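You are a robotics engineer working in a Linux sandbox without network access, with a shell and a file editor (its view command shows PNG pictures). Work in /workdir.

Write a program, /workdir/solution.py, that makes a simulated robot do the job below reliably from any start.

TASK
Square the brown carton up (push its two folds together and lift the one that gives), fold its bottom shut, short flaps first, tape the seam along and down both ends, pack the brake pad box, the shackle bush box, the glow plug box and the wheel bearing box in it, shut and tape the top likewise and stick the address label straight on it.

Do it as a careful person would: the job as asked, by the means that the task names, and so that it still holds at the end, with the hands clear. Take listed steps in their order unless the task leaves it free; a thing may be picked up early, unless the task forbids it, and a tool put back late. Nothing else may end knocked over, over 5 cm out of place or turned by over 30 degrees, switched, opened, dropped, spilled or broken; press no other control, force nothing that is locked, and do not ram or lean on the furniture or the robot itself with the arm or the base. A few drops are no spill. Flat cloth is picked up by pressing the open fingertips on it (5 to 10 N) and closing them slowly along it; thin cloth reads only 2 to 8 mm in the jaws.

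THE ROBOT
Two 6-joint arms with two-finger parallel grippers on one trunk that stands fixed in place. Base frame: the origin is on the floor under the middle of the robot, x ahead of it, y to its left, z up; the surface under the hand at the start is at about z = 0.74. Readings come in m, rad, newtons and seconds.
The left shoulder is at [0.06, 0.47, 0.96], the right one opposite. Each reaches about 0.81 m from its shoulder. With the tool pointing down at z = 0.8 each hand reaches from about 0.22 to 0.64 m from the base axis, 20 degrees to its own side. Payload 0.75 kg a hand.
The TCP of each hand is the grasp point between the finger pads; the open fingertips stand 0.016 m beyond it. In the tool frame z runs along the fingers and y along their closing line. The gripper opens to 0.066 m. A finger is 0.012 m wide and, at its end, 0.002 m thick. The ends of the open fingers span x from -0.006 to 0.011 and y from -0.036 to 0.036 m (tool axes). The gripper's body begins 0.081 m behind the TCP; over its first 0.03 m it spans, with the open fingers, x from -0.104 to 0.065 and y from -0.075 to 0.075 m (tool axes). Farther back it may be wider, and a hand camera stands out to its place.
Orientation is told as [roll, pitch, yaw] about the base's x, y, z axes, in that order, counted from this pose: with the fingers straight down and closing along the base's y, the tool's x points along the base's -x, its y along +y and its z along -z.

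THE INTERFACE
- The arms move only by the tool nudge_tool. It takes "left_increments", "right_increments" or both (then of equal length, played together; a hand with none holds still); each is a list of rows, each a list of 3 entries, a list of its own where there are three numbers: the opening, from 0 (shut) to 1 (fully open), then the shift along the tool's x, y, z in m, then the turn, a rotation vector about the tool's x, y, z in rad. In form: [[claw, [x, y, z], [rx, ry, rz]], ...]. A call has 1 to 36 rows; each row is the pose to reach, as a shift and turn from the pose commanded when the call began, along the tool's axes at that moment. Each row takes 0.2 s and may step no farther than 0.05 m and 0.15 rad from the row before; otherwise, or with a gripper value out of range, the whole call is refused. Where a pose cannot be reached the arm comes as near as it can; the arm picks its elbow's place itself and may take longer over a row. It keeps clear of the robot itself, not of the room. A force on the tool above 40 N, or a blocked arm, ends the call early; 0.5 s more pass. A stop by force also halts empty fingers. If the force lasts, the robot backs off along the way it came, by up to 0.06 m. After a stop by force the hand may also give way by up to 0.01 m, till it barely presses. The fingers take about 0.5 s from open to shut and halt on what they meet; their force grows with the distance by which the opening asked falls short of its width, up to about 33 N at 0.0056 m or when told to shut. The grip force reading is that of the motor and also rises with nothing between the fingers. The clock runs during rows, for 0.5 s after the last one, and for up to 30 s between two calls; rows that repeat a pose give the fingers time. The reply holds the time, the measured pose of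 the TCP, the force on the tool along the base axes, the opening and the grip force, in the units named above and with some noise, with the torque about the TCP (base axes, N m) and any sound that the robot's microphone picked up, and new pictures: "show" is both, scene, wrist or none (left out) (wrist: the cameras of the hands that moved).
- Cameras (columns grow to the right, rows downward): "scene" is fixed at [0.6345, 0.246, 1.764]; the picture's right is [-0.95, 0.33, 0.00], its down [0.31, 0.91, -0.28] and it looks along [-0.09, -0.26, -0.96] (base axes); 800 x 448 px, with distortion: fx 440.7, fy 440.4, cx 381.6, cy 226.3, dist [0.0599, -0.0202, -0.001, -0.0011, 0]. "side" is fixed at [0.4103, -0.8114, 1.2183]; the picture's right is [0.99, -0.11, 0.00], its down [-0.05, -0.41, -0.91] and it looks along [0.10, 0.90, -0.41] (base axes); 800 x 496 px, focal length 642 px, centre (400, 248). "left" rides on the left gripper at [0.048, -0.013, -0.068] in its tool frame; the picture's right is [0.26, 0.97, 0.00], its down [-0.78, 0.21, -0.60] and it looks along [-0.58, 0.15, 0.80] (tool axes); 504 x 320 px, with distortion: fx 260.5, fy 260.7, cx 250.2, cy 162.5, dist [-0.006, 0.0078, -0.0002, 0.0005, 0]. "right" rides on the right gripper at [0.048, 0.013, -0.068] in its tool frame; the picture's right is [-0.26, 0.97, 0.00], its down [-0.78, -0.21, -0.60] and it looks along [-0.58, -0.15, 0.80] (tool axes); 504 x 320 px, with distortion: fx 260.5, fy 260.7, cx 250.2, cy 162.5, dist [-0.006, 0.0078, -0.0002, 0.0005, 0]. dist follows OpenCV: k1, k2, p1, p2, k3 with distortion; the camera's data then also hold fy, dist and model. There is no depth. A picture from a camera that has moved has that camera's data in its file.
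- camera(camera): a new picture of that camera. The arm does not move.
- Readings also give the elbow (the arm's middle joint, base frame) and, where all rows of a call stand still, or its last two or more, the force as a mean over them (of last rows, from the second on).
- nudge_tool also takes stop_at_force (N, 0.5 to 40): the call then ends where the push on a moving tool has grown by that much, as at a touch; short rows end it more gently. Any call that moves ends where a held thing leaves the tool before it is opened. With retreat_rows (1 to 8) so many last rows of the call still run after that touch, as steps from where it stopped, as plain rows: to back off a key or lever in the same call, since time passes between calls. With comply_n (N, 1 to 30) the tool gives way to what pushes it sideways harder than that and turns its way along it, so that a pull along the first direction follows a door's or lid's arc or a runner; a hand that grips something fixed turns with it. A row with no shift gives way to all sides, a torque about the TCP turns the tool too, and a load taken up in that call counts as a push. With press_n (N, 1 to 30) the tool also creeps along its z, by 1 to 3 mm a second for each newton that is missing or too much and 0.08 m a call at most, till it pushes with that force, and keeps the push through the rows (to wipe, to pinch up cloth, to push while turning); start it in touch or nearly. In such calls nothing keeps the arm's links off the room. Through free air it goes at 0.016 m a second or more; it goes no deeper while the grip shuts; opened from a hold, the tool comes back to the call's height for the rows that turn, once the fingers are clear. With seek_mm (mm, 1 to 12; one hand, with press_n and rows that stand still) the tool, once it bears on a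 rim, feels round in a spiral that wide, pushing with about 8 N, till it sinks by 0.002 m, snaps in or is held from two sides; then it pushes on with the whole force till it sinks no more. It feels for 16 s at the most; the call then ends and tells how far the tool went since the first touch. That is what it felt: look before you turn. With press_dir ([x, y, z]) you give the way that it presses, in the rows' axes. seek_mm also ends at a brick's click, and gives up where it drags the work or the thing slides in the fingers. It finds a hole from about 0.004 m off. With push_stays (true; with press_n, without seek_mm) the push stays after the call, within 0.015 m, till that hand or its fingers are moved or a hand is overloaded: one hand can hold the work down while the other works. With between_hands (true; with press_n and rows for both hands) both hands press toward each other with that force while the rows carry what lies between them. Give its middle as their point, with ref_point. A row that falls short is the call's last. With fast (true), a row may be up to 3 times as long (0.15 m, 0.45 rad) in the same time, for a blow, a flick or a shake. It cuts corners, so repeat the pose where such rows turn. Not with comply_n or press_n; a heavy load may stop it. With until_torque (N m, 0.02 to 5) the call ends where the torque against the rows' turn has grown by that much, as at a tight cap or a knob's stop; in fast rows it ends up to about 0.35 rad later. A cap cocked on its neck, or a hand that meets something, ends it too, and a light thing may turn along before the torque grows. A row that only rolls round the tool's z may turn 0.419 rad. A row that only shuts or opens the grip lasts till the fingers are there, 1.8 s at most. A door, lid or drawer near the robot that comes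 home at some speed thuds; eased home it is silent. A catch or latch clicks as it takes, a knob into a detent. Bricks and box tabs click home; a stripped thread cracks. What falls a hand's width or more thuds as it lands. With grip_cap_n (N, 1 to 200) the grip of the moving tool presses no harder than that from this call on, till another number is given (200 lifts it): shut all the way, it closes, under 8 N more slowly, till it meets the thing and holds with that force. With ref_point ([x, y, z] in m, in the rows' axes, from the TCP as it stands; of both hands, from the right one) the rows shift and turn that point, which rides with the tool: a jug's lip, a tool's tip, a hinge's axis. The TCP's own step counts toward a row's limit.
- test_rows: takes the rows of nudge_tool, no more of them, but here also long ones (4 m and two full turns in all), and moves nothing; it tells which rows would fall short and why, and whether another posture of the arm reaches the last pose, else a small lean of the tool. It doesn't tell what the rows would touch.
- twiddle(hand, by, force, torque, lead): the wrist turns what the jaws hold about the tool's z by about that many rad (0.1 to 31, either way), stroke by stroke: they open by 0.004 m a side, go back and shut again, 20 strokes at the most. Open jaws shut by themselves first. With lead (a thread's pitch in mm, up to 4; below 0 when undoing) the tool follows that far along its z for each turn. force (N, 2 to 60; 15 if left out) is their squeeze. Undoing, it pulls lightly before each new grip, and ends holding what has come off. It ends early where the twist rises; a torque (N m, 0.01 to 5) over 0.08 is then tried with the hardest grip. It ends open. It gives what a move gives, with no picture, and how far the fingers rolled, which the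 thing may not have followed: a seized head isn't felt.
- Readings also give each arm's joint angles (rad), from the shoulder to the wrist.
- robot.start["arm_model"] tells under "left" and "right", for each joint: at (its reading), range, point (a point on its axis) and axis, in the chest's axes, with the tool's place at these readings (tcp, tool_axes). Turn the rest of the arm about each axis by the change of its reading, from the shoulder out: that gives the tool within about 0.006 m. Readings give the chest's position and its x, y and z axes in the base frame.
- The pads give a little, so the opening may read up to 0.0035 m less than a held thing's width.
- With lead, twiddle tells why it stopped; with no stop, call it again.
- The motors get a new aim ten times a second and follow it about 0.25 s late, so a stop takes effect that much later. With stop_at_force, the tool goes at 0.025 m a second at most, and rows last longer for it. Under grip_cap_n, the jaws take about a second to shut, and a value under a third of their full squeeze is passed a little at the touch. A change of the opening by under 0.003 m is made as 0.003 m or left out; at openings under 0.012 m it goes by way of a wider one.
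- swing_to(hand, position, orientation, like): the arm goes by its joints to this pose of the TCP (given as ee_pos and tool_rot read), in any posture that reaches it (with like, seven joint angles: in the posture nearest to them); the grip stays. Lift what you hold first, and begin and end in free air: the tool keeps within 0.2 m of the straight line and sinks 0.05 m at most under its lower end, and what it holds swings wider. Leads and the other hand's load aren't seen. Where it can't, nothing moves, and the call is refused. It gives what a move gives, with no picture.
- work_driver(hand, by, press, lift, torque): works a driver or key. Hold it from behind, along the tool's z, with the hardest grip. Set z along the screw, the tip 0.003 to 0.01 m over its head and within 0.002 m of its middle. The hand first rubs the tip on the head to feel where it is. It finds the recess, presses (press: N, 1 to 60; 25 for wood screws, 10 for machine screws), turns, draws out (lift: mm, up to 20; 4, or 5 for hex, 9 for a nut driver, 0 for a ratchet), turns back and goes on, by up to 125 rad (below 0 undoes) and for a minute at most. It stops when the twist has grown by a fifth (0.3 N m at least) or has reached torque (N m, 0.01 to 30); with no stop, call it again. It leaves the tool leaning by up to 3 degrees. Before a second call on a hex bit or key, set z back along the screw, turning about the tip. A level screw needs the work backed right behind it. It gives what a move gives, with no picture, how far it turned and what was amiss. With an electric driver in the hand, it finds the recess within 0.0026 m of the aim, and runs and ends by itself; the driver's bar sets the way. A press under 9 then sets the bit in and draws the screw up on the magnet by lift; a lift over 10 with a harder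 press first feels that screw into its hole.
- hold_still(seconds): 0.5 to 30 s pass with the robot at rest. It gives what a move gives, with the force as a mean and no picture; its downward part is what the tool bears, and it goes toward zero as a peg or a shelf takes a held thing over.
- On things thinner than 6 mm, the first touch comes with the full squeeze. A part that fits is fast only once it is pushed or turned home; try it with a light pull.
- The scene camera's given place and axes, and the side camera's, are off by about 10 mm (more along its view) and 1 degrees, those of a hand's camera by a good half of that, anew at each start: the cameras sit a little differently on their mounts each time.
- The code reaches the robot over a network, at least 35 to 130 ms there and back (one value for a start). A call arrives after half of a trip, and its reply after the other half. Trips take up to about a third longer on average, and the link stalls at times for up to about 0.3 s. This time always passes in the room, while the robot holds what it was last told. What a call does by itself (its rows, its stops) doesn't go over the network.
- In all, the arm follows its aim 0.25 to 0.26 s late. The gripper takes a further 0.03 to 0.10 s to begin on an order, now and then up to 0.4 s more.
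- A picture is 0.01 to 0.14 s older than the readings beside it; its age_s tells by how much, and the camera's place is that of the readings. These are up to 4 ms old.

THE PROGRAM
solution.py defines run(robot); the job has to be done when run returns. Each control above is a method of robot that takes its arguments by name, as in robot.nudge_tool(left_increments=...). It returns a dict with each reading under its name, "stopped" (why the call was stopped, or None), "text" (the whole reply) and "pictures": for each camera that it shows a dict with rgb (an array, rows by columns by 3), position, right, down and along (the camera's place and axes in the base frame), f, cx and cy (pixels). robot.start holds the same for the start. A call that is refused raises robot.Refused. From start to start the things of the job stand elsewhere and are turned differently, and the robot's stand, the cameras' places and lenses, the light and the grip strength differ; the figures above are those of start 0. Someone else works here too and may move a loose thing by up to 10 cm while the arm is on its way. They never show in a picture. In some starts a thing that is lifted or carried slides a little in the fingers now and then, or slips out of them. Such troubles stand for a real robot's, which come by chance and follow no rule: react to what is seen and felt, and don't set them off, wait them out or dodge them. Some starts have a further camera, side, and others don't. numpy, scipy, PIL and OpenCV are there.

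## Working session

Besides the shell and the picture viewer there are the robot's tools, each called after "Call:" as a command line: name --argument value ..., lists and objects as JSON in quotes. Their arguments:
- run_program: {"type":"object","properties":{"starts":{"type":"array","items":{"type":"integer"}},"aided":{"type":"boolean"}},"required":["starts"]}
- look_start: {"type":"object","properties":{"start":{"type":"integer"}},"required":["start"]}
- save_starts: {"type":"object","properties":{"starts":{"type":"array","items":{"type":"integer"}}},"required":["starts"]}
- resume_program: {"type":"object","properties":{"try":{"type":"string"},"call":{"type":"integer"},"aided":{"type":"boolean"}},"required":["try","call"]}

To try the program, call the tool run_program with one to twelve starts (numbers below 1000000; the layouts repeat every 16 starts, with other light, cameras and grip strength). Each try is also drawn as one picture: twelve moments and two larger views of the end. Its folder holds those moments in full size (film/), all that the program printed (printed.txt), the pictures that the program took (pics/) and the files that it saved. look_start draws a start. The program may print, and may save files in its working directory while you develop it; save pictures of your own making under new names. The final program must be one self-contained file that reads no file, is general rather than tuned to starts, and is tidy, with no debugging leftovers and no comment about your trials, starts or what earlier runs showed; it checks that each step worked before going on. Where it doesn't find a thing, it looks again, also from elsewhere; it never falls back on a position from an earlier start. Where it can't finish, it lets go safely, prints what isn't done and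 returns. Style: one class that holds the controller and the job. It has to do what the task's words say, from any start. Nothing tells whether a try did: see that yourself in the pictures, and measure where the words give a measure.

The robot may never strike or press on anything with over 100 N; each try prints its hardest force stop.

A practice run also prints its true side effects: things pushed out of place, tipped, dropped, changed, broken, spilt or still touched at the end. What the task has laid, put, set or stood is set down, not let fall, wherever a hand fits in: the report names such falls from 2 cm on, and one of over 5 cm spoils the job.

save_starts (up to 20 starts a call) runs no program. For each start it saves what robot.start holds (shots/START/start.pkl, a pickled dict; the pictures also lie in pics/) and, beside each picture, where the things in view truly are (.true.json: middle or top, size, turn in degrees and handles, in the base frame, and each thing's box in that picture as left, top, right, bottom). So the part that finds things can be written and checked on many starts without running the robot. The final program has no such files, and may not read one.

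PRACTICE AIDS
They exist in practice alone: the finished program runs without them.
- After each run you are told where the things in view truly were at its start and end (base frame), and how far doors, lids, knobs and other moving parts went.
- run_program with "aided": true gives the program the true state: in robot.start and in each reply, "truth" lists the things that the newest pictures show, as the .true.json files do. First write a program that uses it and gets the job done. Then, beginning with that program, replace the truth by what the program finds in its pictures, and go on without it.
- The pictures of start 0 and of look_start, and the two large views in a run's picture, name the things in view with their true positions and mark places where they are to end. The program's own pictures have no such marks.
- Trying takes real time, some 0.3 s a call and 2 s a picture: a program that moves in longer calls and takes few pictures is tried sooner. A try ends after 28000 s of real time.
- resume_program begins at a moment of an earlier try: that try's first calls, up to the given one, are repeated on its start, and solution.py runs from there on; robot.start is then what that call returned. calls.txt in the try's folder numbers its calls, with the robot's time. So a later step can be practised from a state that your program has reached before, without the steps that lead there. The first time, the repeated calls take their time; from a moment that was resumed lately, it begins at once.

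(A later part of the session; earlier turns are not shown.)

```bash
cd /workdir; sed -n 400,900p solution.py
```

```text
# ---- Fitting models to pictures
# A model turns rows of parameters into faces (each a corner and its two sides) and into coloured points.

def colour_map(rgb, colour):
    """How well each pixel has one of the colours that are named, from 0 to 1."""
    red, green, blue = cv2.split(np.log(cv2.GaussianBlur(rgb, (0, 0), 0.7) + np.float32(12)))
    u, v = red - green, blue - green
    return np.clip(0.5 + 5 * np.max([np.min([a * u + b * v + c * green - least for a, b, c, least in COLOURS[name]], 0)
                                     for name in colour.split()], 0), 0, 1)


def edge_map(rgb):
    """How clearly an edge runs through each pixel, for eight directions."""
    logs = cv2.GaussianBlur(np.log(rgb + np.float32(20)), (0, 0), 1)
    dx, dy = cv2.Sobel(logs, -1, 1, 0), cv2.Sobel(logs, -1, 0, 1)
    tensor = cv2.GaussianBlur(np.dstack([(a * b).sum(2) for a, b in ((dx, dx), (dx, dy), (dy, dy))]), (0, 0), 0.8)
    turns = np.arange(8) * np.pi / 4
    sharp = np.maximum(tensor @ np.float32([-1 - 2 * np.cos(turns), -4 * np.sin(turns), -1 + 2 * np.cos(turns)]), 0)
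    return sharp / (sharp + 0.2)


def unveiled(rgb):
    """The pixels that do not show the black robot, which reaches in from the picture's border."""
    smooth = cv2.blur(rgb, (3, 3))
    black = cv2.morphologyEx(np.uint8((smooth.max(2) < 52) & (np.ptp(smooth, 2) < 16)), cv2.MORPH_OPEN, np.ones((7, 7)))
    regions = cv2.connectedComponents(np.pad(black, 1, constant_values=1))[1]
    return 1 - cv2.dilate(np.float32(regions == regions[0, 0])[1:-1, 1:-1], np.ones((7, 7)))


def project(view, points):
    local = (points - view.pose[0]) @ view.pose[1]
    return local[..., :2] / np.maximum(local[..., 2:], 1e-3) * np.diag(view.K)[:2] + view.K[:2, 2]


def sample(picture, pixels, *layer):
    """The picture's values at pixel places; zero outside it."""
    column, row = np.moveaxis(np.rint(pixels).astype(int), -1, 0)
    inside = (row >= 0) & (row < picture.shape[0]) & (column >= 0) & (column < picture.shape[1])
    return picture[(row * inside, column * inside) + layer] * inside


def hidden(eye, points, faces):
    """Which points, given for each row of faces, lie behind a face."""
    frames = faces[:, :, [1, 2, 0]] - [ZERO, ZERO, eye]
    s, t, depth = np.moveaxis((points - eye)[:, None] @ np.linalg.inv(frames), -1, 0)
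    return ((depth > 1.004) & (np.minimum(s, t) > 0.01) & (np.maximum(s, t) < depth - 0.01)).any(1)


def facing(eye, faces):
    """How much each face counts: a broad one that is seen edge-on shows one line only, which proves little."""
    normals, sights = np.cross(faces[:, :, 1], faces[:, :, 2]), faces[:, :, 0] + faces[:, :, 1:].sum(2) / 2 - eye
    areas = np.linalg.norm(normals, axis=2)
    cosines = np.abs((normals * sights).sum(2)) / areas / np.linalg.norm(sights, axis=2)
    return np.where(areas > 0.01, np.minimum(0.4 + cosines / 0.3, 1), 1)


def agreement(view, maps, faces, points):
    """For the edges and for each colour: how well the maps bear the model out, as far as it is in sight."""
    def share(values, pixels, among=True):
        return values.mean(1) / np.maximum((sample(maps["free"], pixels) * among).mean(1), 0.4 * np.mean(among))

    shares = {}
    for colour in points:
        pixels = project(view, points[colour])
        shares[colour] = sample(maps[colour], pixels).mean(1) if colour == "dark" else share(sample(maps[colour], pixels), pixels)
    if faces is not None:
        corner, a, b = np.moveaxis(faces, 2, 0)
        starts, sides = np.hstack([corner, corner, corner + a, corner + b]), np.hstack([a, b, b, a])
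        along = (starts[:, :, None] + np.linspace(0.08, 0.92, 7)[:, None] * sides[:, :, None]).reshape(len(faces), -1, 3)
        pixels, shown = project(view, along), ~hidden(view.pose[0], along, faces)
        run = pixels[:, 1::7] - pixels[:, ::7]
        direction = np.rint(np.arctan2(run[..., 1], run[..., 0]) * 8 / np.pi).astype(int) % 8
        shown = shown * np.repeat(np.tile(facing(view.pose[0], faces), 4), 7, 1)
        shares["edges"] = share(sample(maps["edges"], pixels, np.repeat(direction, 7, 1)) * shown, pixels, shown if len(faces) == 1 else True)
    return shares


def feature_maps(view, colours, scale, outline):
    """What a view is matched by; the edges are the picture's own, or those round the colour `outline`."""
    maps, picture = {"free": unveiled(view.rgb)}, view.rgb
    for colour in colours:
        maps[colour] = colour_map(view.rgb, colour.removeprefix("no "))
        if colour == outline:
            maps[colour] = cv2.morphologyEx(maps[colour], cv2.MORPH_CLOSE, np.ones((int(0.003 * scale + 1) * 2 + 1,) * 2))
            picture = 100 * cv2.merge([maps[colour]] * 3) + 80
        maps[colour] *= (-1 if colour.startswith("no ") else 1) * (1 if colour == "dark" else maps["free"])
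    return {**maps, "edges": edge_map(picture) * maps["free"][..., None]}


def fit(views, model, start, spread, crowd=1200, outline=None):
    """The parameters within start ± spread that suit the views best, found by evolution from coarse to fine.
    Their quality, from 0 to 1, is how well the two best views bear out the edges, or else the first colour."""
    def soften(sharp, blur, scale):
        soft = {name: cv2.GaussianBlur(picture, (0, 0), blur * scale) for name, picture in sharp.items()}
        soft["edges"] -= cv2.blur(sharp["edges"], (int(3 * blur * scale + 6) * 2 + 1,) * 2)
        return {**soft, "edges": soft["edges"] * (2 + 400 * blur)}

    def score(rows):
        shape = model(rows)
        return sum(sum(agreement(view, soft, *shape).values()) for view, soft in zip(views, blurred))

    start, spread, random = np.array(start, float), np.array(spread, float), np.random.default_rng(0)
    faces, points = model(start[None])
    lead = "edges" if faces is not None else next(iter(points))
    middle = (faces[:, :, 0] if faces is not None else points[lead]).mean((0, 1))
    scales = [view.K[0, 0] / np.linalg.norm(middle - view.pose[0]) for view in views]
    maps = [feature_maps(view, points, scale, outline) for view, scale in zip(views, scales)]
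    rows = np.vstack([start, start + spread * random.uniform(-1, 1, (crowd, len(start)))])
    for blur in (0.008, 0.003, 0.001):
        blurred = [soften(sharp, blur, scale) for sharp, scale in zip(maps, scales)]
        for generation in range(7):
            if generation in (2, 4) and len(start) > 4:  # each flap once through its whole swing
                sweeps = np.where(np.eye(len(start), dtype=bool)[4:], np.linspace(start - spread, start + spread, 33 + generation)[:, None], best[0])
                rows = np.vstack([rows[:60], *sweeps])
            best = rows[np.argsort(-np.concatenate([score(part) for part in np.array_split(rows, 1 + len(rows) // 300)]))[:12]]
            parents, mates = best[random.integers(12, size=(2, 120))]
            rows = np.where(random.random(parents.shape) < 0.25, mates, parents)
            size = spread * np.exp(random.uniform(-5, -0.7, (120, 1))) * (random.random(rows.shape) < 2.5 / len(start))
            rows = np.vstack([best, np.clip(rows + size * random.normal(size=rows.shape), start - spread, start + spread)])
    each = [agreement(view, {**sharp, "edges": cv2.dilate(sharp["edges"], None)}, *model(best[:1])) for view, sharp in zip(views, maps)]
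    shares = {name: np.sort([share[name][0] for share in each])[-2:].mean() for name in each[0]}
    return SimpleNamespace(model=model, row=best[0], shares=shares, quality=shares[lead], score=score(best[:1])[0])


def heading(yaw):
    return np.stack([np.cos(yaw), np.sin(yaw), 0 * yaw], -1)


def placed(rows, points, z=TABLE):
    """Points of a thing whose x, y and yaw head each row."""
    along = heading(rows[:, 2])
    return np.c_[rows[:, :2], np.full(len(rows), z)][:, None] + points @ np.stack([along, np.cross(Z, along), 0 * along + Z], 1)


def sleeve(middle, a, b, c):
    """The four faces that run along c from round the parallelogram a, b."""
    middle, a, b, c = np.broadcast_arrays(middle, a, b, c)
    corner = middle - (a + b) / 2
    return np.stack([np.stack([corner + shift, side, c], 1) for shift, side in ((0, a), (a, b), (a + b, -a), (b, -b))], 1)


def table_edge(rows):
    """Rows: x of the table's near edge."""
    corners = rows[:, :, None] * X + np.outer([-0.55, -0.1], Y) + TABLE * Z
    return np.stack(np.broadcast_arrays(corners, 0.45 * Y, 0.002 * X), 2), {}


def lying_carton(rows):
    """Rows: x, y and yaw of the long wall that lies on the table, and the angle of the short walls to it."""
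    along, shear = heading(rows[:, 2]), rows[:, 3:]
    across, length = np.cross(Z, along), HEIGHT + 2 * FLAP
    up = (SHORT - 0.003 * np.cos(shear)) * (Z * np.sin(shear) - across * np.cos(shear))
    middle = np.c_[rows[:, :2], np.full(len(rows), TABLE + 0.003)] + up / 2 - length / 2 * along
    return sleeve(middle, (LONG - 0.003 * np.cos(shear)) * across, up, length * along), {}


def standing_carton(rows, rim):
    """Rows: x, y, yaw, the angle between the walls, and how far the right, far, left and near flaps are folded in."""
    walls = sleeve(np.c_[rows[:, :2], np.full(len(rows), TABLE)], LONG * heading(rows[:, 2]),
                   SHORT * heading(rows[:, 2] + rows[:, 3]), (rim - TABLE) * Z)
    corner, side, up = np.moveaxis(walls, 2, 0)
    along, angles = side / np.linalg.norm(side, axis=2, keepdims=True), rows[:, 4:, None]
    hinge = corner + up + 0.003 * along - np.outer([0, 0.005, 0, 0.005], Z)
    flaps = np.stack([hinge, side - 0.006 * along, FLAP * (Z * np.cos(angles) + np.cross(Z, along) * np.sin(angles))], 2)
    return np.hstack([walls, flaps]), {}


def colour_patch(rows, size, colour):
    """Rows: x and y of a box, whichever way it is turned."""
    centre = np.c_[rows, np.full(len(rows), TABLE + 0.7 * size[2])][:, None]
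    return None, {colour: centre + disc(ZERO, (0.01, 0.022), [0], 8), "no " + colour: centre + disc(ZERO, [0.08], [0])}


def lying_box(rows, size, colour):
    """Rows: x, y, yaw and the height of the box's underside."""
    along = heading(rows[:, 2])
    end = np.c_[rows[:, :2], rows[:, 3] + size[2] / 2] - size[0] / 2 * along
    points = placed(rows, grid((-0.45, 0.45, 7), (-0.43, 0.43, 5), (0.1, 0.92, 3)) * size, 0) + rows[:, None, 3:] * Z
    return sleeve(end, size[1] * np.cross(Z, along), size[2] * Z, size[0] * along), {colour: points, colour + " white": points}


def box_found(found):
    """The block that a fit of lying_box stands for."""
    size = found.model.keywords["size"]
    return SimpleNamespace(**vars(found), **vars(block(at_height(found.row, found.row[3] + size[2] / 2), rot_z(found.row[2]), size)))


def disc(centre, radii, heights, count=14):
    return np.array([[centre[0] + r * np.cos(a), centre[1] + r * np.sin(a), z]
                     for r in radii for z in heights for a in np.arange(count) * 2 * np.pi / count + 100 * (r + z)])


def lying_gun(rows):
    """Rows: x, y and yaw of the handle's middle."""
    points = {"red": np.vstack([grid((-0.057, 0.064, 8), (-0.01, 0.01, 2), (-0.014, 0.014, 2)), disc(ROLL, (0.02, 0.033), [0.024])]),
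              "orange": disc(ROLL, (0.041, 0.051), [0.024]), "dark": disc(ROLLER, (0.004, 0.008), [0.025], 4)}
    return None, {colour: placed(rows, points[colour], TABLE + 0.029) for colour in points}


def gun_hull():
    """The gun's outermost points."""
    return np.vstack([disc(ROLL, [0.052], (-0.026, 0.025), 24), disc(ROLLER, [0.012], (-0.027, 0.025)),
                      grid((-0.062, 0.066, 2), (-0.012, 0.012, 2), (-0.016, 0.016, 2)), np.c_[PLATE, np.full(len(PLATE), -0.029)]])


def resting_gun(rows):
    """The handle's middle and the gun's axes. Rows: x and y of the roll, the gun's yaw, the dip of its nose, its tilt."""
    axes = Rotation.from_euler("ZYX", rows[:, 2:]).as_matrix()
    return np.c_[rows[:, :2] - axes[:, :2] @ ROLL, TABLE - (axes[:, 2] @ gun_hull().T).min(1)], axes


def fallen_gun(rows):
    middle, axes = resting_gun(rows)
    points = {"red": grid((-0.056, 0.058, 9), (-0.008, 0.008, 2), (-0.011, 0.011, 2)),
              "orange": np.vstack([disc(ROLL, [0.047], (-0.018, 0, 0.018)), ROLLER + grid((-0.03, 0, 4), (0, 0, 1), (-0.015, 0.015, 4))]),
              "no red": disc(ROLL, [0.047], (-0.018, 0.018))}
    return None, {colour: middle[:, None] + points[colour] @ axes.transpose(0, 2, 1) for colour in points}


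def gun_in_hand(rows):
    """The handle's middle and the gun's axes, in tool axes. Rows: x and z of that middle,
    the gun's turn about the jaws' closing line, and its sway toward one jaw."""
    axes = Rotation.from_euler("YXZ", np.c_[-rows[:, 2], np.full(len(rows), np.pi), rows[:, 3]]).as_matrix()
    return rows[:, :1] * X + rows[:, 1:2] * Z, axes


def held_gun(rows, p, R):
    """The gun as it looks from its side plate's side, in a tool that stands at p, R."""
    middle, axes = gun_in_hand(rows)
    middle, turned = (p + middle @ R.T)[:, None], (R @ axes).transpose(0, 2, 1)
    corners = middle + np.c_[PLATE, np.full(len(PLATE), -0.029)] @ turned
    faces = np.stack(np.broadcast_arrays(corners[:, :-1], np.diff(corners, axis=1), 0.002 * turned[:, 2:]), 2)
    return faces, {"red": middle + grid((-0.055, 0.04, 8), (-0.009, 0.009, 2), (-0.014, -0.005, 2)) @ turned,
                   "dark": middle + (ROLLER + [[0.009, 0, -0.022], [0.004, -0.008, -0.022], [0.008, 0.005, -0.022]]) @ turned}


def stuck_label(rows, z=RIM + 0.002):
    """Rows: x, y and yaw of the label."""
    corner, along, across = np.moveaxis(placed(rows, np.array([[-1, -1, 0], [1, -1, 0], [-1, 1, 0]]) * (*LABEL, 0) / 2, z), 1, 0)
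    white = grid((-0.47, 0.47, 9), (-0.46, 0.46, 7), (0, 0, 1)) * (*LABEL, 0)
    return np.stack([corner, along - corner, across - corner], 1)[:, None], {"white": placed(rows, white, z)}


def lying_label(rows):
    """The same on its feeder."""
    faces, points = stuck_label(rows, TABLE + FEEDER[2])
    dark = np.vstack([grid((-0.028, 0.08, 8), (-0.05, 0.05, 2), (0, 0, 1)), grid((0.065, 0.08, 2), (-0.04, 0.04, 4), (0, 0, 1))])
    return faces, {**points, "dark": placed(rows, dark, TABLE + FEEDER[2])}


def tape_contrast(views, spots, normal, across):
    """For each view, how much more orange spots are than the card beside them; masked where it does not show them."""
    contrasts = []
    for view in views:
        pixels = project(view, spots + np.array([-0.058, -0.006, 0.006, 0.058])[:, None, None] * across)
        logs = np.log(cv2.blur(view.rgb, (3, 3)) + 12.0)
        tint = sample(logs[..., 0] - logs[..., 2], pixels)
        shown = sample(unveiled(view.rgb), pixels).all(0) & (unit(view.pose[0] - spots.mean(0)) @ normal > 0.15)
        contrasts.append(np.where(shown, tint[1:3].min(0) - tint[::3].max(0), np.nan))
    return np.ma.masked_invalid(contrasts)

class CartonJob:
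    """The controller of both arms and the job that they do. A step that fails raises RuntimeError."""

    def __init__(self, robot):
        self.robot = robot
        self.reply = robot.start
        self.errors = {name: np.zeros(15) for name in CAMERAS}
        self.posture = {h: self.joints(h) for h in HANDS}
        self.aim = {h: goal(*self.pose(h), grip=1.0) for h in HANDS}
        self.command = dict(self.aim)
        self.direction = {h: np.zeros(6) for h in HANDS}
        self.load = {h: None for h in HANDS}
        self.adrift = set()  # hands whose commanded pose is known only roughly
        self.views = {}  # the pictures taken since the last move
        self.heard = ""
        self.spot = self.edge = self.label = self.gun_rest = self.gun = self.carton = self.carried = None
        self.boxes, self.attempt = {}, 0

    # ---- Readings

    def call(self, name, **arguments):
        reply = getattr(self.robot, name)(**arguments)
        self.reply = {**self.reply, **reply}
        self.heard += reply["text"].partition("heard:")[2].partition("\n")[0]
        if name != "camera":
            self.views = {}
        return reply

    def read_pose(self, hand):
        turn = Rotation.from_euler("xyz", self.reply[hand + "_tool_rot"]).as_matrix()
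        return np.array(self.reply[hand + "_ee_pos"]), turn @ DOWN

    def joints(self, hand):
        """The joint angles as they are read."""
        coarse = np.delete(self.reply[hand + "_joint angles"], 2)
        fine = nearest_posture(hand, *self.read_pose(hand), coarse)
        return fine if fine is not None and np.abs(fine - coarse).max() < 0.01 else coarse

    def pose(self, hand):
        """Where the tool truly is."""
        return tool_pose(hand, self.joints(hand), self.errors[hand])

    def standing(self, hand, q, grip):
        """The waypoint at which the tool is when the arm truly stands at q."""
        return shifted(goal(*forward(hand, q), grip), self.errors[hand][6:9])

    def where(self, hand, point=TIP):
        p, R = self.pose(hand)
        return p + R @ point

    def opening(self, hand):
        return self.reply[hand + "_opening"]

    def holds(self, hand, width):
        return -0.008 < self.opening(hand) - width < 0.006

    # ---- Motion

    def lead(self, hand, q, force, grip):
        """The pose to command so that the arm truly stands at q and pushes with `force`."""
        self.direction[hand] = np.clip(self.direction[hand] + (q - self.posture[hand]) / 0.003, -1, 1)
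        self.posture[hand] = q
        moment, load = ZERO, self.load[hand]
        if load:
            R = forward(hand, q)[1]
            moment = np.cross(R @ load.point, force) + np.cross(R @ load.middle, load.weight * Z)
            force = force + load.weight * Z
        lead = yielding(hand, q, self.direction[hand], force, moment)
        return goal(*forward(hand, q - self.errors[hand][:6] + lead), grip)

    def swing(self, hand, q):
        """Goes to a posture by the joints, which also makes the commanded pose known again."""
        grip = self.aim[hand].grip
        command = self.lead(hand, q, ZERO, grip)
        self.call("swing_to", hand=hand, position=command.p.tolist(), like=np.insert(q, 2, 0).tolist(),
                  orientation=Rotation.from_matrix(command.R @ DOWN).as_euler("xyz").tolist())
        self.command[hand], self.aim[hand] = command, self.standing(hand, q, grip)
        self.adrift.discard(hand)

    def recover(self, hand, known):
        """Takes up the place where a stop has left the arm; `known` if that is the commanded pose now."""
        q = self.joints(hand) + self.errors[hand][:6]
        grip = self.command[hand].grip
        self.posture[hand], self.direction[hand] = q, np.zeros(6)
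        self.aim[hand], self.command[hand] = goal(*self.pose(hand), grip), goal(*self.read_pose(hand), grip)
        self.adrift.add(hand)
        if not known:
            with suppress(self.robot.Refused):
                self.swing(hand, q)

    def play(self, commands, hold, **options):
        """Sends commanded poses, the same number for each hand, in as few calls as may be."""
        rows, last = [], {h: self.command[h] for h in commands}
        for poses in zip(*commands.values()):
            target = dict(zip(commands, poses))
            count = max(steps(last[h], target[h], 0.049, 0.148) for h in target)
            rows += [{h: blend(last[h], target[h], (i + 1) / count) for h in target} for i in range(count)]
            last = target
        rows += [last] * hold
        while rows:
            count = 1
            while count < min(36, len(rows)) and all(
                    np.linalg.norm(rotvec(self.command[h].R.T @ w.R)) < 2.9 for h, w in rows[count].items()):
                count += 1
            for h in commands:
                base = self.command[h]
                options[h + "_increments"] = [[float(row[h].grip), (base.R.T @ (row[h].p - base.p)).tolist(),
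                                               rotvec(base.R.T @ row[h].R).tolist()] for row in rows[:count]]
            reply = self.call("nudge_tool", **options)
            self.command.update(rows[count - 1])
            if reply["stopped"] or "out of reach" in reply["text"]:
                for h in HANDS if reply["stopped"] else commands:
                    self.recover(h, "measured one" in reply["text"])
                raise RuntimeError("a move ended early: " + str(reply["stopped"] or "out of reach"))
            rows = rows[count:]

    def move(self, ways, step=0.03, turn=0.12, hold=0, **options):
        """Moves hands in step along straight lines through their waypoints."""
        aim, posture, path = dict(self.aim), dict(self.posture), {h: [] for h in ways}
        for points in zip(*ways.values()):
            count = max(steps(aim[h], w, step, turn) for h, w in zip(ways, points))
            for h, w in zip(ways, points):
                w = shifted(w, ZERO, aim[h].grip if w.grip is None else w.grip, w.force)
                for i in range(count):
                    on = blend(aim[h], w, (i + 1) / count)
                    posture[h] = nearest_posture(h, on.p - self.errors[h][6:9], on.R, posture[h])
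                    if posture[h] is None:
                        raise RuntimeError(f"the {h} hand cannot reach {on.p.round(2)}")
                    path[h].append((posture[h], on.force, on.grip))
                aim[h] = w
        self.aim = aim
        self.play({h: [self.lead(h, *row) for row in path[h]] for h in ways}, hold, **options)

    def go(self, hand, *way, **options):
        self.move({hand: way}, **options)

    def grip(self, hand, opening, hold=3, **options):
        self.go(hand, shifted(self.aim[hand], ZERO, opening, self.aim[hand].force), hold=hold, **options)

    def travel(self, wanted, grips=None, hold=0):
        """Moves hands through free air to the postures wanted."""
        for h, q in wanted.items():
            if h in self.adrift:
                with suppress(self.robot.Refused):
                    self.swing(h, self.posture[h])
            if q[4] * self.posture[h][4] < 0:  # rows cannot lead the wrist through its straight position
                way = route(h, self.posture[h], q, 30)
                first, last = np.flatnonzero(np.abs(way[:, 4]) < 0.4)[[0, -1]]
                self.travel({h: way[max(first - 1, 0)]})
                self.swing(h, way[min(last + 1, 30)])
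        count = 1 + int(max(np.abs(q - self.posture[h]).max() for h, q in wanted.items()) / 0.1)
        commands = {}
        for h, q in wanted.items():
            self.aim[h] = self.standing(h, q, (grips or {}).get(h, self.aim[h].grip))
            commands[h] = [self.lead(h, on, ZERO, self.aim[h].grip) for on in route(h, self.posture[h], q, count)[1:]]
        self.play(commands, hold)

    def plan(self, hand, way):
        return best_posture(hand, [shifted(w, -self.errors[hand][6:9]) for w in way], self.errors[hand][:6])

    def within_reach(self, hand, w, by=TIP, margin=0.1):
        """The waypoint, leaning about the fingertips toward the shoulder as far as the reach demands."""
        point, options = w.p + w.R @ by, []
        axis = unit(np.cross(-w.R[:, 2], SHOULDER[hand] - point))
        for angle in rad(np.arange(0, 46, 2)):
            leaning = goal(point, spin(angle * axis) @ w.R, w.grip, w.force, by)
            least = self.plan(hand, [leaning])[1]
            options.append((min(least, margin) - 0.1 * angle, leaning))
            if least > margin:
                break
        return max(options, key=lambda option: option[0])[1]

    def easiest(self, hand, ways):
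        """The first of the ways that a hand can go with ease, else the best."""
        return max(ways, key=lambda way: min(self.plan(hand, way)[1], 0.06))

    def begin(self, ways, thing=None, hold=0):
        """Travels to the first waypoints, in postures that serve for the whole ways, and sees that the thing is still there."""
        firsts = {h: self.plan(h, way) for h, way in ways.items()}
        for h, (_, least) in firsts.items():
            if least < 0:
                raise RuntimeError(f"the {h} hand cannot go the way from {ways[h][0].p.round(2)}")
        self.travel({h: q for h, (q, _) in firsts.items()}, {h: way[0].grip for h, way in ways.items()}, hold)
        if thing:
            self.confirm(thing, *ways)

    def park(self, *hands):
        """Takes hands up beside the work, where their cameras look at it."""
        rest = {h: watching(SPOT + [-0.01, 0, 0.11], SIDE[h] * Y, 16, 0.47) for h in hands or HANDS}
        self.travel({h: postures(h, w.p, w.R)[0] for h, w in rest.items()}, {h: 1.0 for h in rest}, hold=1)

    # ---- Pictures

    def view(self, name, picture):
        U, _, V = np.linalg.svd(np.column_stack([picture["right"], picture["down"], picture["along"]]))
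        K = np.array([[picture["f"], 0, picture["cx"]], [0, picture.get("fy", picture["f"]), picture["cy"]], [0, 0, 1]])
        maps = cv2.initUndistortRectifyMap(K, np.array(picture.get("dist", np.zeros(5))), None, K, picture["rgb"].shape[1::-1], cv2.CV_32F)
        rgb = cv2.remap(picture["rgb"], *maps, cv2.INTER_CUBIC, borderMode=cv2.BORDER_REPLICATE)
        view = SimpleNamespace(name=name, rgb=rgb, K=K, position=np.array(picture["position"]), axes=U @ V)
        if name in HANDS:
            p, R = self.read_pose(name)
            view.joints, view.mount = self.joints(name), (R.T @ (view.position - p), R.T @ view.axes)
        view.pose = camera_pose(view, self.errors[name])
        return view

    def look(self, *names):
        for name in names or CAMERAS:
            if name not in self.views:
                self.views[name] = self.view(name, self.call("camera", camera=name)["pictures"][name])
        return [self.views[name] for name in names or CAMERAS]

    def calibrate(self):
        """Looks round the table and works the errors of the joints and cameras out from the pictures."""
        views = [self.view(name, self.robot.start["pictures"][name]) for name in CAMERAS]
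        for h in HANDS:
            self.swing(h, self.posture[h])
        for left, right in zip(SURVEY["left"], SURVEY["right"]):
            self.travel({"left": np.array(left), "right": np.array(right)}, hold=1)
            views += self.look(*HANDS)
        self.park()
        views += self.look(*HANDS)
        masks = {}
        for h in HANDS:
            fingers = np.percentile([v.rgb.max(2) for v in views if v.name == h], 75, axis=0) < 60
            masks[h] = cv2.erode((~fingers).astype(np.uint8), np.ones((9, 9)))
        self.errors, misses = adjust(views, *tracks(views, masks))
        if np.median(misses) > 1:
            raise RuntimeError("the pictures do not agree with each other")
        for v in views:
            v.pose = camera_pose(v, self.errors[v.name])
        for h in HANDS:
            self.posture[h] = self.joints(h) + self.errors[h][:6]
            self.aim[h] = self.standing(h, self.posture[h], 1.0)
        return views

    # ---- Finding things

    def look_round(self, point, turn):
        """Pictures of a point from another side, by the hands that are free and reach there."""
        ways = {h: [self.within_reach(h, watching(at_height(point, max(point[2], 0.81)), SIDE[h] * rot_z(rad(turn)) @ Y, 10, 0.42))]
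```

View /tmp/sheet_135_start128.jpg

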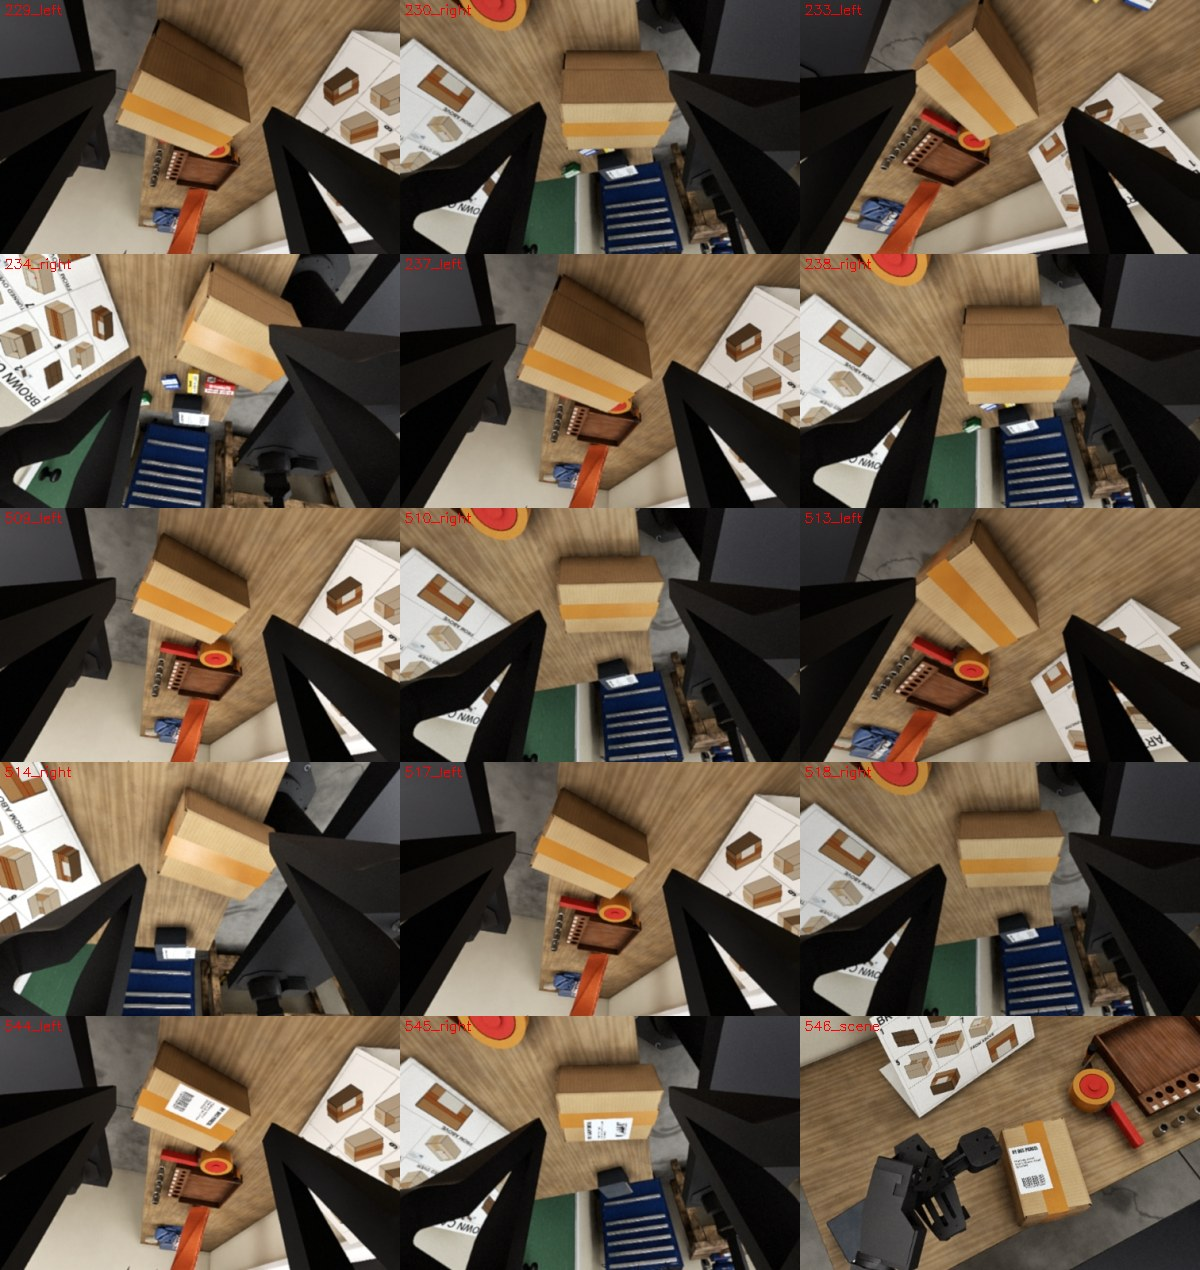

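```bash
cd /workdir; sed -n 900,1200p solution.py
```

```text
        ways = {h: [self.within_reach(h, watching(at_height(point, max(point[2], 0.81)), SIDE[h] * rot_z(rad(turn)) @ Y, 10, 0.42))]
                for h in HANDS if not self.load[h]}
        ways = {h: way for h, way in ways.items() if self.plan(h, way)[1] > 0.03}
        if not ways:
            return []
        self.begin(ways, hold=1)
        views = self.look(*ways, "scene")
        self.park(*ways)
        return views

    def seek(self, name, searches, point, sure=0.7, views=None):
        """Tries the searches till one is sure of its find; failing that, with pictures from other sides as well."""
        views = views or self.look()
        for turn in (35, -25, 70, None):
            for search in searches:
                found = search(views)
                if found.quality > sure:
                    return found
            views = views + (self.look_round(point, turn) if turn else [])
        raise RuntimeError(f"the {name} is not to be seen")

    def confirm(self, thing, *hands):
        """Makes sure that a thing has not been moved while the hands were on their way."""
        views, free = self.look(*hands, "scene"), np.zeros(len(thing.row))
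        free[:3] = 0.11, 0.11, 0.5
        here = fit(views, thing.model, thing.row, free / 20, 100)
        if here.quality < 0.65 and fit(views, thing.model, thing.row, free, 2500).quality > here.quality + 0.15:
            raise RuntimeError("the thing has been moved")

    def find_lying(self):
        """The carton on its side: flat, square or anything between."""
        carton = self.seek("carton", [partial(fit, model=lying_carton, start=[0.42, -0.12, 0, rad(shear)], crowd=4000,
                                              spread=[0.16, 0.22, 0.7, rad(play)]) for shear, play in ((2, 0), (90, 28), (32, 30))], SPOT)
        carton.yaw, carton.shear = carton.row[2:]
        carton.centre = at_height(carton.row, TABLE) - 0.075 * np.cos(carton.shear) * rot_z(carton.yaw) @ Y
        return carton

    def find_carton(self, rim, place, yaw, views=None):
        """The standing carton, expected at a place, with the angles of its long and of its short flaps."""
        def search(wider):
            return partial(fit, model=partial(standing_carton, rim=rim), start=np.r_[place[:2], yaw, rad([90, 15, 50, 15, 50])],
                           spread=np.r_[wider * np.array([0.04, 0.04, 0.2]), 0.14, rad([80, 65, 80, 65])], crowd=1500 * wider)

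        carton = self.carton = self.seek("carton", [search(1), search(3)], at_height(place, rim), 0.66, views)
        carton.centre, carton.yaw, carton.rim = at_height(carton.row, TABLE), carton.row[2], rim
        carton.flaps = {"long": np.degrees(carton.row[4::2]), "short": np.degrees(carton.row[5::2])}
        return carton

    def see_carton(self, views=None):
        return self.find_carton(self.carton.rim, self.carton.centre, self.carton.yaw, views)

    def has_flaps(self, kind, least, most):
        """Whether both flaps of a kind stand within these angles; if they do not seem to, it looks from other sides as well."""
        def within(carton):
            return all(least < angle < most for angle in carton.flaps[kind])

        top = at_height(self.carton.centre, self.carton.rim)
        return within(self.see_carton()) or within(self.see_carton(self.look(*HANDS) + self.look_round(top, 35)))

    def find_box(self, name, views=None):
        """A box on the table, first near where it last was; it lies flat unless another face fits clearly better."""
        def search(views, middle, spread):
            rough, finds = fit(views, partial(colour_patch, size=sizes[0], colour=colour), middle[:2], spread, 1500), []
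            while len(finds) < 3 and not any(found.quality > 0.75 for found in finds):
                model = partial(lying_box, size=sizes[len(finds)], colour=colour)
                finds.append(fit(views, model, [*rough.row, 0, TABLE], [0.04, 0.04, 1.7, 0], 600))
            return max(finds, key=lambda found: found.quality + 0.08 * (found is finds[0]))

        sizes, colour = np.array(BOXES[name])[[[0, 1, 2], [0, 2, 1], [1, 2, 0]]], BOX_COLOURS[name]
        areas = [(np.array([0.49, 0.08, TABLE]), [0.29, 0.36])]
        if name in self.boxes:
            areas.insert(0, (self.boxes[name].centre, [0.13, 0.13]))
        searches = [partial(search, middle=middle, spread=spread) for middle, spread in areas]
        return box_found(self.seek(name, searches, areas[0][0], 0.72, views))

    def find_gun(self):
        """The tape gun, lying on its side plate with its nose ahead, or else in whatever way it has fallen."""
        def search(views):
            finds = [fit(views, fallen_gun, [0.45, -0.44, 0, rad(dip), rad(tilt)], [0.22, 0.24, 3.4, rad(play), rad(8)], 6000)
                     for dip, play, tilt in ((0, 6, 0), (0, 8, 180), (-20, 8, -90), (48, 10, -90), (-6, 8, 90))]
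            return max(finds, key=lambda found: found.score)

        area = np.array([0.47, -0.45, 0.76])
        self.begin({"right": [watching(area, -Y, 0, 0.42)]}, hold=1)
        gun = fit(self.look(), lying_gun, [0.38, -0.45, 0], [0.15, 0.22, 0.5], 3000)
        gun.handle, gun.axes = at_height(gun.row, TABLE + 0.029), rot_z(gun.row[2])
        if gun.quality < 0.75:
            gun = self.seek("tape gun", [search], area, 0.75, self.look() + self.look_round(area, 35) + self.look_round(area, -25))
            gun.handle, gun.axes = (part[0] for part in resting_gun(gun.row[None]))
        gun.centre, gun.yaw = at_height(gun.handle, TABLE), wrap(gun.row[2], 2 * np.pi)
        return gun

    def find_label(self, views=None):
        label = self.seek("label", [partial(fit, model=lying_label, start=[0.4, 0.24, 0], spread=[0.19, 0.22, 0.8], crowd=4000)],
                          np.array([0.4, 0.24, TABLE]), 0.75, views)
        label.centre, label.yaw = at_height(label.row, TABLE + FEEDER[2]), label.row[2]
        return label

    def is_taped(self):
        """Whether tape runs all along the seam and down both ends, as far as any camera can see them."""
        carton = self.see_carton()
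        (e, n, _), top = rot_z(carton.yaw).T, at_height(carton.centre, carton.rim + 0.002)
        views = self.look() + self.look_round(top, 25)
        stretches = [(top + np.outer(np.linspace(-0.1, 0.1, 11), e), Z)] + [
            (top + (LONG / 2 + 0.002) * out - np.outer([0.012, 0.024], Z), out) for out in (e, -e)]
        return all((tape_contrast(views, *stretch, n).max(0) > 0.22).filled(True).all() for stretch in stretches)

    def is_upright(self):
        """The shut, upturned carton has the same outline as the upright one, but shows its tape."""
        carton = self.find_carton(RIM, self.spot, 0)
        e, n, _ = rot_z(carton.yaw).T
        seam = at_height(carton.centre, UPTURNED) + np.outer(np.linspace(-0.08, 0.08, 5), e)
        if tape_contrast(self.look(), seam, Z, n).mean(1).min() > 0.3:
            carton.rim = UPTURNED
        return carton.rim == RIM

    def is_packed(self, name):
        carton = self.see_carton()
        along, height = SLOTS[name]
        start = [*(carton.centre + along * rot_z(carton.yaw) @ X)[:2], carton.yaw + np.pi / 2, FLOOR + height]
        found = fit(self.look(), partial(lying_box, size=np.array(BOXES[name]), colour=BOX_COLOURS[name]), start, [0.06, 0.04, 1.6, 0.01])
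        return found.shares[BOX_COLOURS[name]] > 0.25

    def is_labelled(self):
        carton = self.see_carton()
        found = fit(self.look(), stuck_label, [*carton.centre[:2], carton.yaw], [0.06, 0.06, 0.6])
        return found.shares["white"] > 0.5 and abs(found.row[2] - carton.yaw) < rad(10)

    def survey(self):
        """Calibrates, finds everything that the job needs and chooses where to work."""
        views = self.calibrate()
        self.edge = fit(views, table_edge, [0.26], [0.08], 100).row[0]
        views = [view for view in views if view.name in ("left", "scene")]
        self.label = self.find_label(views)
        self.boxes = {name: self.find_box(name, views) for name in BOXES}
        self.gun_rest = self.find_gun()
        self.choose_spot()

    def choose_spot(self):
        ahead = np.clip(self.edge + 0.103 - SPOT[0], 0, 0.01)
        self.spot = self.roomiest([SPOT + [ahead, 0.6 * ahead - aside, 0] for aside in (0, 0.01, 0.02)], lambda place: np.vstack(
            [footprint(place, yaw, LONG, SHORT) for yaw in (np.pi / 2, np.pi / 4, SKEW)]))

    def surroundings(self, but=None):
        """What stands near the work, as blocks."""
        axes = rot_z(self.label.yaw)
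        feeder = block(at_height(self.label.centre, TABLE) + 0.014 * axes[:, 0], axes, [0.142, 0.12, 0.152])
        platform = block([0, 0, 0.79], np.eye(3), [0.36, 1.2, 0.08])
        return [box for name, box in self.boxes.items() if name != but] + gun_blocks(self.gun_rest) + [feeder, platform]

    def roomiest(self, places, points):
        """The first place where `points(place)` keep well clear of the surroundings, else the best one."""
        blocks = self.surroundings()
        return max(places, key=lambda place: min(clearance(points(place), blocks), 0.02))

    # ---- Squaring up

    def pushing_place(self, flat):
        """Where the flat carton has room and its folds can be pushed together hard; and how hard that is."""
        def lever(centre, yaw):
            return max(abs((centre - SHOULDER[h]) @ rot_z(yaw) @ X) for h in HANDS)

        def cost(centre, yaw):
            hands = [goal(centre + 0.192 * out, tool(slant(out, lean), -out), by=NAIL)
                     for out, lean in ((rot_z(yaw) @ Y, 15), (rot_z(yaw) @ -Y, -4))]
            room = clearance(np.vstack([footprint(centre, yaw, 0.25, 0.372)] + [w.p + hand_points(0) @ w.R.T for w in hands]), blocks)
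            moved = np.linalg.norm(centre - flat.centre) + 0.2 * abs(yaw - flat.yaw)
            return max(lever(centre, yaw), 0.36) + 4 * max(0.005 - room, 0) + 0.2 * moved

        blocks = self.surroundings()
        centre, yaw = min(((at_height([x, flat.centre[1] + y], TABLE), rad(yaw)) for x, y, yaw in product(
            np.arange(self.edge + 0.083, 0.46, 0.015), np.arange(-0.04, 0.041, 0.01), range(-12, 21, 4))), key=lambda pose: cost(*pose))
        return SimpleNamespace(centre=centre, yaw=yaw, push=min(22, SHOULDER_TORQUE / lever(centre, yaw)))

    def open_flat(self, flat, place):
        """Pushes the two folds together, lifts the right one and bends the carton past square."""
        def nail(hand, point, yaw, lean, force=ZERO):
            camera = -SIDE[hand] * rot_z(np.clip(yaw, rad(-15), rad(8 if hand == "left" else 45))) @ Y
            R = tool(slant(SIDE[hand] * rot_z(yaw) @ Y, lean), camera)
            return self.within_reach(hand, goal(point, R, 0, force, NAIL), NAIL, 0.05)

        def left_lean(lying):
            return 6 if lying is flat else (10, 14, 7, 12)[self.attempt]  # which brings the nail to the seam between the two layers

        def at_fold(hand, lying, offset, gap, height=0.0, push=0, press=0):
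            v, u, _ = rot_z(lying.yaw).T
            point = lying.centre + offset * v + (0.186 + gap) * SIDE[hand] * u + height * Z
            return nail(hand, point, lying.yaw, left_lean(lying) if hand == "left" else -4, -push * SIDE[hand] * u - press * Z)

        def awkward(hand, offset):
            w, blocks = at_fold(hand, flat, offset, 0.011), self.surroundings()
            points = w.p + hand_points(0) @ w.R.T
            crowded = max(0.004 - clearance(points, blocks), 0) + max(0.02 - clearance(points, blocks[-1:]), 0)
            return abs(offset) + 10 * crowded + 0.3 * abs(w.R[:, 2] @ rot_z(flat.yaw) @ X) + (self.plan(hand, [w])[1] < 0.01)

        def folds(lying, *stage):
            return {h: [at_fold(h, lying, offsets[h], *stage)] for h in HANDS}

        def seat(lying, gap):
            """Sets both nails on the table beside the folds; the right one then pushes the carton up to the left one."""
            u = rot_z(lying.yaw) @ Y
            self.move(folds(lying, gap, 0, 0, 3), step=0.012, hold=1)
            self.move({"left": [nail("left", self.where("left", NAIL), lying.yaw, left_lean(lying), -6 * u - 4 * Z)],
                       "right": [nail("right", self.where("right", NAIL) + 2 * gap * u + 0.001 * Z, lying.yaw, -4, 6 * u)]},
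                      step=0.01, hold=2)

        def gap():
            return np.linalg.norm(self.where("left", NAIL) - self.where("right", NAIL))

        offsets = {h: min((0, -0.015, 0.015, -0.03, 0.03), key=lambda offset: awkward(h, offset)) for h in HANDS}
        self.begin({h: [at_fold(h, flat, offsets[h], 0.011, height) for height in (0.12, 0.02)] for h in HANDS}, flat)
        self.move(folds(flat, 0.011, 0.02))
        seat(flat, 0.011)
        lying = self.pushing_place(flat)
        self.move(folds(flat, 0, 0.008, 7), step=0.006)
        self.move(folds(lying, 0, 0.008, 7), step=0.01)
        self.move(folds(lying, 0, 0.005, 3))
        self.move(folds(lying, 0.006, 0.005))
        seat(lying, 0.006)
        (v, u, _), left, right = rot_z(lying.yaw).T, self.where("left", NAIL), self.where("right", NAIL)
        pivot = right + 0.15 * u
        span, aside = (left - pivot) @ u, (left - pivot) @ v
        target = at_height(place - 0.11 * Y + offsets["right"] * X, pivot[2])

        def both(shear, push, left_lean, right_lean, rock=0, moved=0, clear=0):
            yaw, foot = lying.yaw * (1 - moved), pivot + moved * (target - pivot)
            across, along, _ = rot_z(yaw).T
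            a = at_height(foot, left[2]) + span * slant(along, 90 - rock) + aside * across
            b = foot + 0.15 * slant(-along, 90 - shear + rock) - 0.005 * Z - clear * along
            press = np.interp(shear, [50, 70], [4, 0]) * (push > 0)
            return (nail("left", a, yaw, left_lean, push * unit(b - a) - press * Z),
                    nail("right", b, yaw, right_lean, push * unit(a - b)))

        def do(*stages, step=0.012):
            self.move(dict(zip(HANDS, zip(*[both(*stage) for stage in stages]))), step=step, hold=1)

        do((3, 10, 10, -4), (14, 10, 10, -4))
        flat_gap = gap()
        # Rocking the fingers under load breaks the creases loose.
        do((14, 16, 10, -11), (14, 16, 10, -4), (14, lying.push, 10, -11), (14, lying.push, 10, -4),
           (14, 15, 16, -11), (14, 15, 10, -4), (14, 12, 12, -4))
        do((22, 8, 15, -3), (30, 6, 15, -3), (40, 4, 15, -3))
        if gap() > flat_gap - 0.005:
            do((20, 5, 15, -4), (2, 5, 15, -4), (2, 0, 15, -4, 0, 0, 0.01))
            raise RuntimeError("the fold did not give")
        do((50, 3, 17, -3), (58, 2, 20, -3))
        do((70, 2, 22, -2, 6, 0.1), (85, 2, 26, 0, 18, 0.3), (100, 2, 32, 2, 30, 0.6),
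           (115, 2, 38, 5, 40, 0.85), (138, 2, 44, 12, 50, 1))
        self.call("hold_still", seconds=8)
        do((120, 1, 38, 6, 38, 1), (110, 1, 30, 2, 22, 1), (105, 1, 26, 0, 8, 1), (102, 0, 24, 0, 0, 1))
        do((102, 0, 24, 0, 0, 1, 0.055), step=0.008)
        self.move({"left": [shifted(self.aim["left"], 0.015 * Y), shifted(self.aim["left"], 0.04 * Y + 0.20 * Z)],
                   "right": [self.aim["right"], shifted(self.aim["right"], 0.10 * Z - 0.02 * Y)]})

    def stand_up(self, tube, place):
        """Takes the lying carton by its upper bottom flap and stands it on its top flaps."""
        def held(tip, grip=0, lift=0.012, depth=0.008):
            share = min(tip / 85, 1)
            A = rot_z(tube.yaw * (1 - share)) @ rot_y(rad(tip))
            middle = at_height(tube.centre + share * (place - tube.centre),
                               TABLE + lift + (HEIGHT / 2 + FLAP) * np.sin(rad(tip)) + SHORT / 2 * np.cos(rad(tip)))
            R = rot_z(-tube.yaw) @ tool(slant(-X, 82), -Y)
            point = middle + A @ (np.array([-0.10, 0, 0.0755]) - depth * R[:, 2]) + 0.012 * share * X
            return self.within_reach("right", goal(point, A @ R, grip))

        front = held(0, 1, 0, 0.063)
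        reach = [shifted(front, 0.06 * Z), shifted(front, 0.008 * Z), held(0, 1, 0)]
        carry = [held(tip) for tip in (15, 30, 45, 60, 75)] + [held(90, lift=0.008), held(90, lift=-0.002)]
        self.begin({"right": reach + carry}, tube)
        self.go("right", *reach, step=0.02)
        self.grip("right", 0)
        self.go("right", *carry, step=0.02, turn=0.08, hold=1)
        self.let_go("right", 0.5, 0.05 * Z)

    def let_go(self, hand, opening, away):
        self.grip(hand, opening, hold=2)
        self.go(hand, self.within_reach(hand, shifted(self.aim[hand], away)))

    # ---- Flaps

    def fold_pair(self, carton, half, height, start, end, push):
        """Folds the flaps on the left and on the right inward together, each with a shut hand."""
        axes = rot_z(wrap(carton.yaw, np.pi / 2))

        def both(angle, gap, force, radius=0.055):
            poses = []
            for h in HANDS:
                out = SIDE[h] * axes[:, 1]
                R, normal = tool(slant(out, 47), -out), slant(out, 90 - angle)
                point = at_height(carton.centre, height) + half * out + radius * slant(-out, angle)
                poses.append(goal(point + normal * (0.002 + gap + TIP[0] * abs(normal @ R[:, 0])), R, 0,
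                                  -force * normal, TIP))
            return poses

        before = [both(0, 0.04 - 0.1 * np.sin(rad(start)), 0, 0.11), both(start, 0.02, 0)]
        fold = [both(angle, 0, push * max(angle, 0) / end) for angle in np.linspace(start, end, 8)]
        self.begin(dict(zip(HANDS, zip(*before, *fold))), carton)
        self.move(dict(zip(HANDS, zip(*before))))
        self.move(dict(zip(HANDS, zip(*fold))), step=0.012, hold=1)
        self.move(dict(zip(HANDS, zip(both(75, 0, 2), both(55, 0, 1), both(45, 0.04, 0)))), step=0.02)
```

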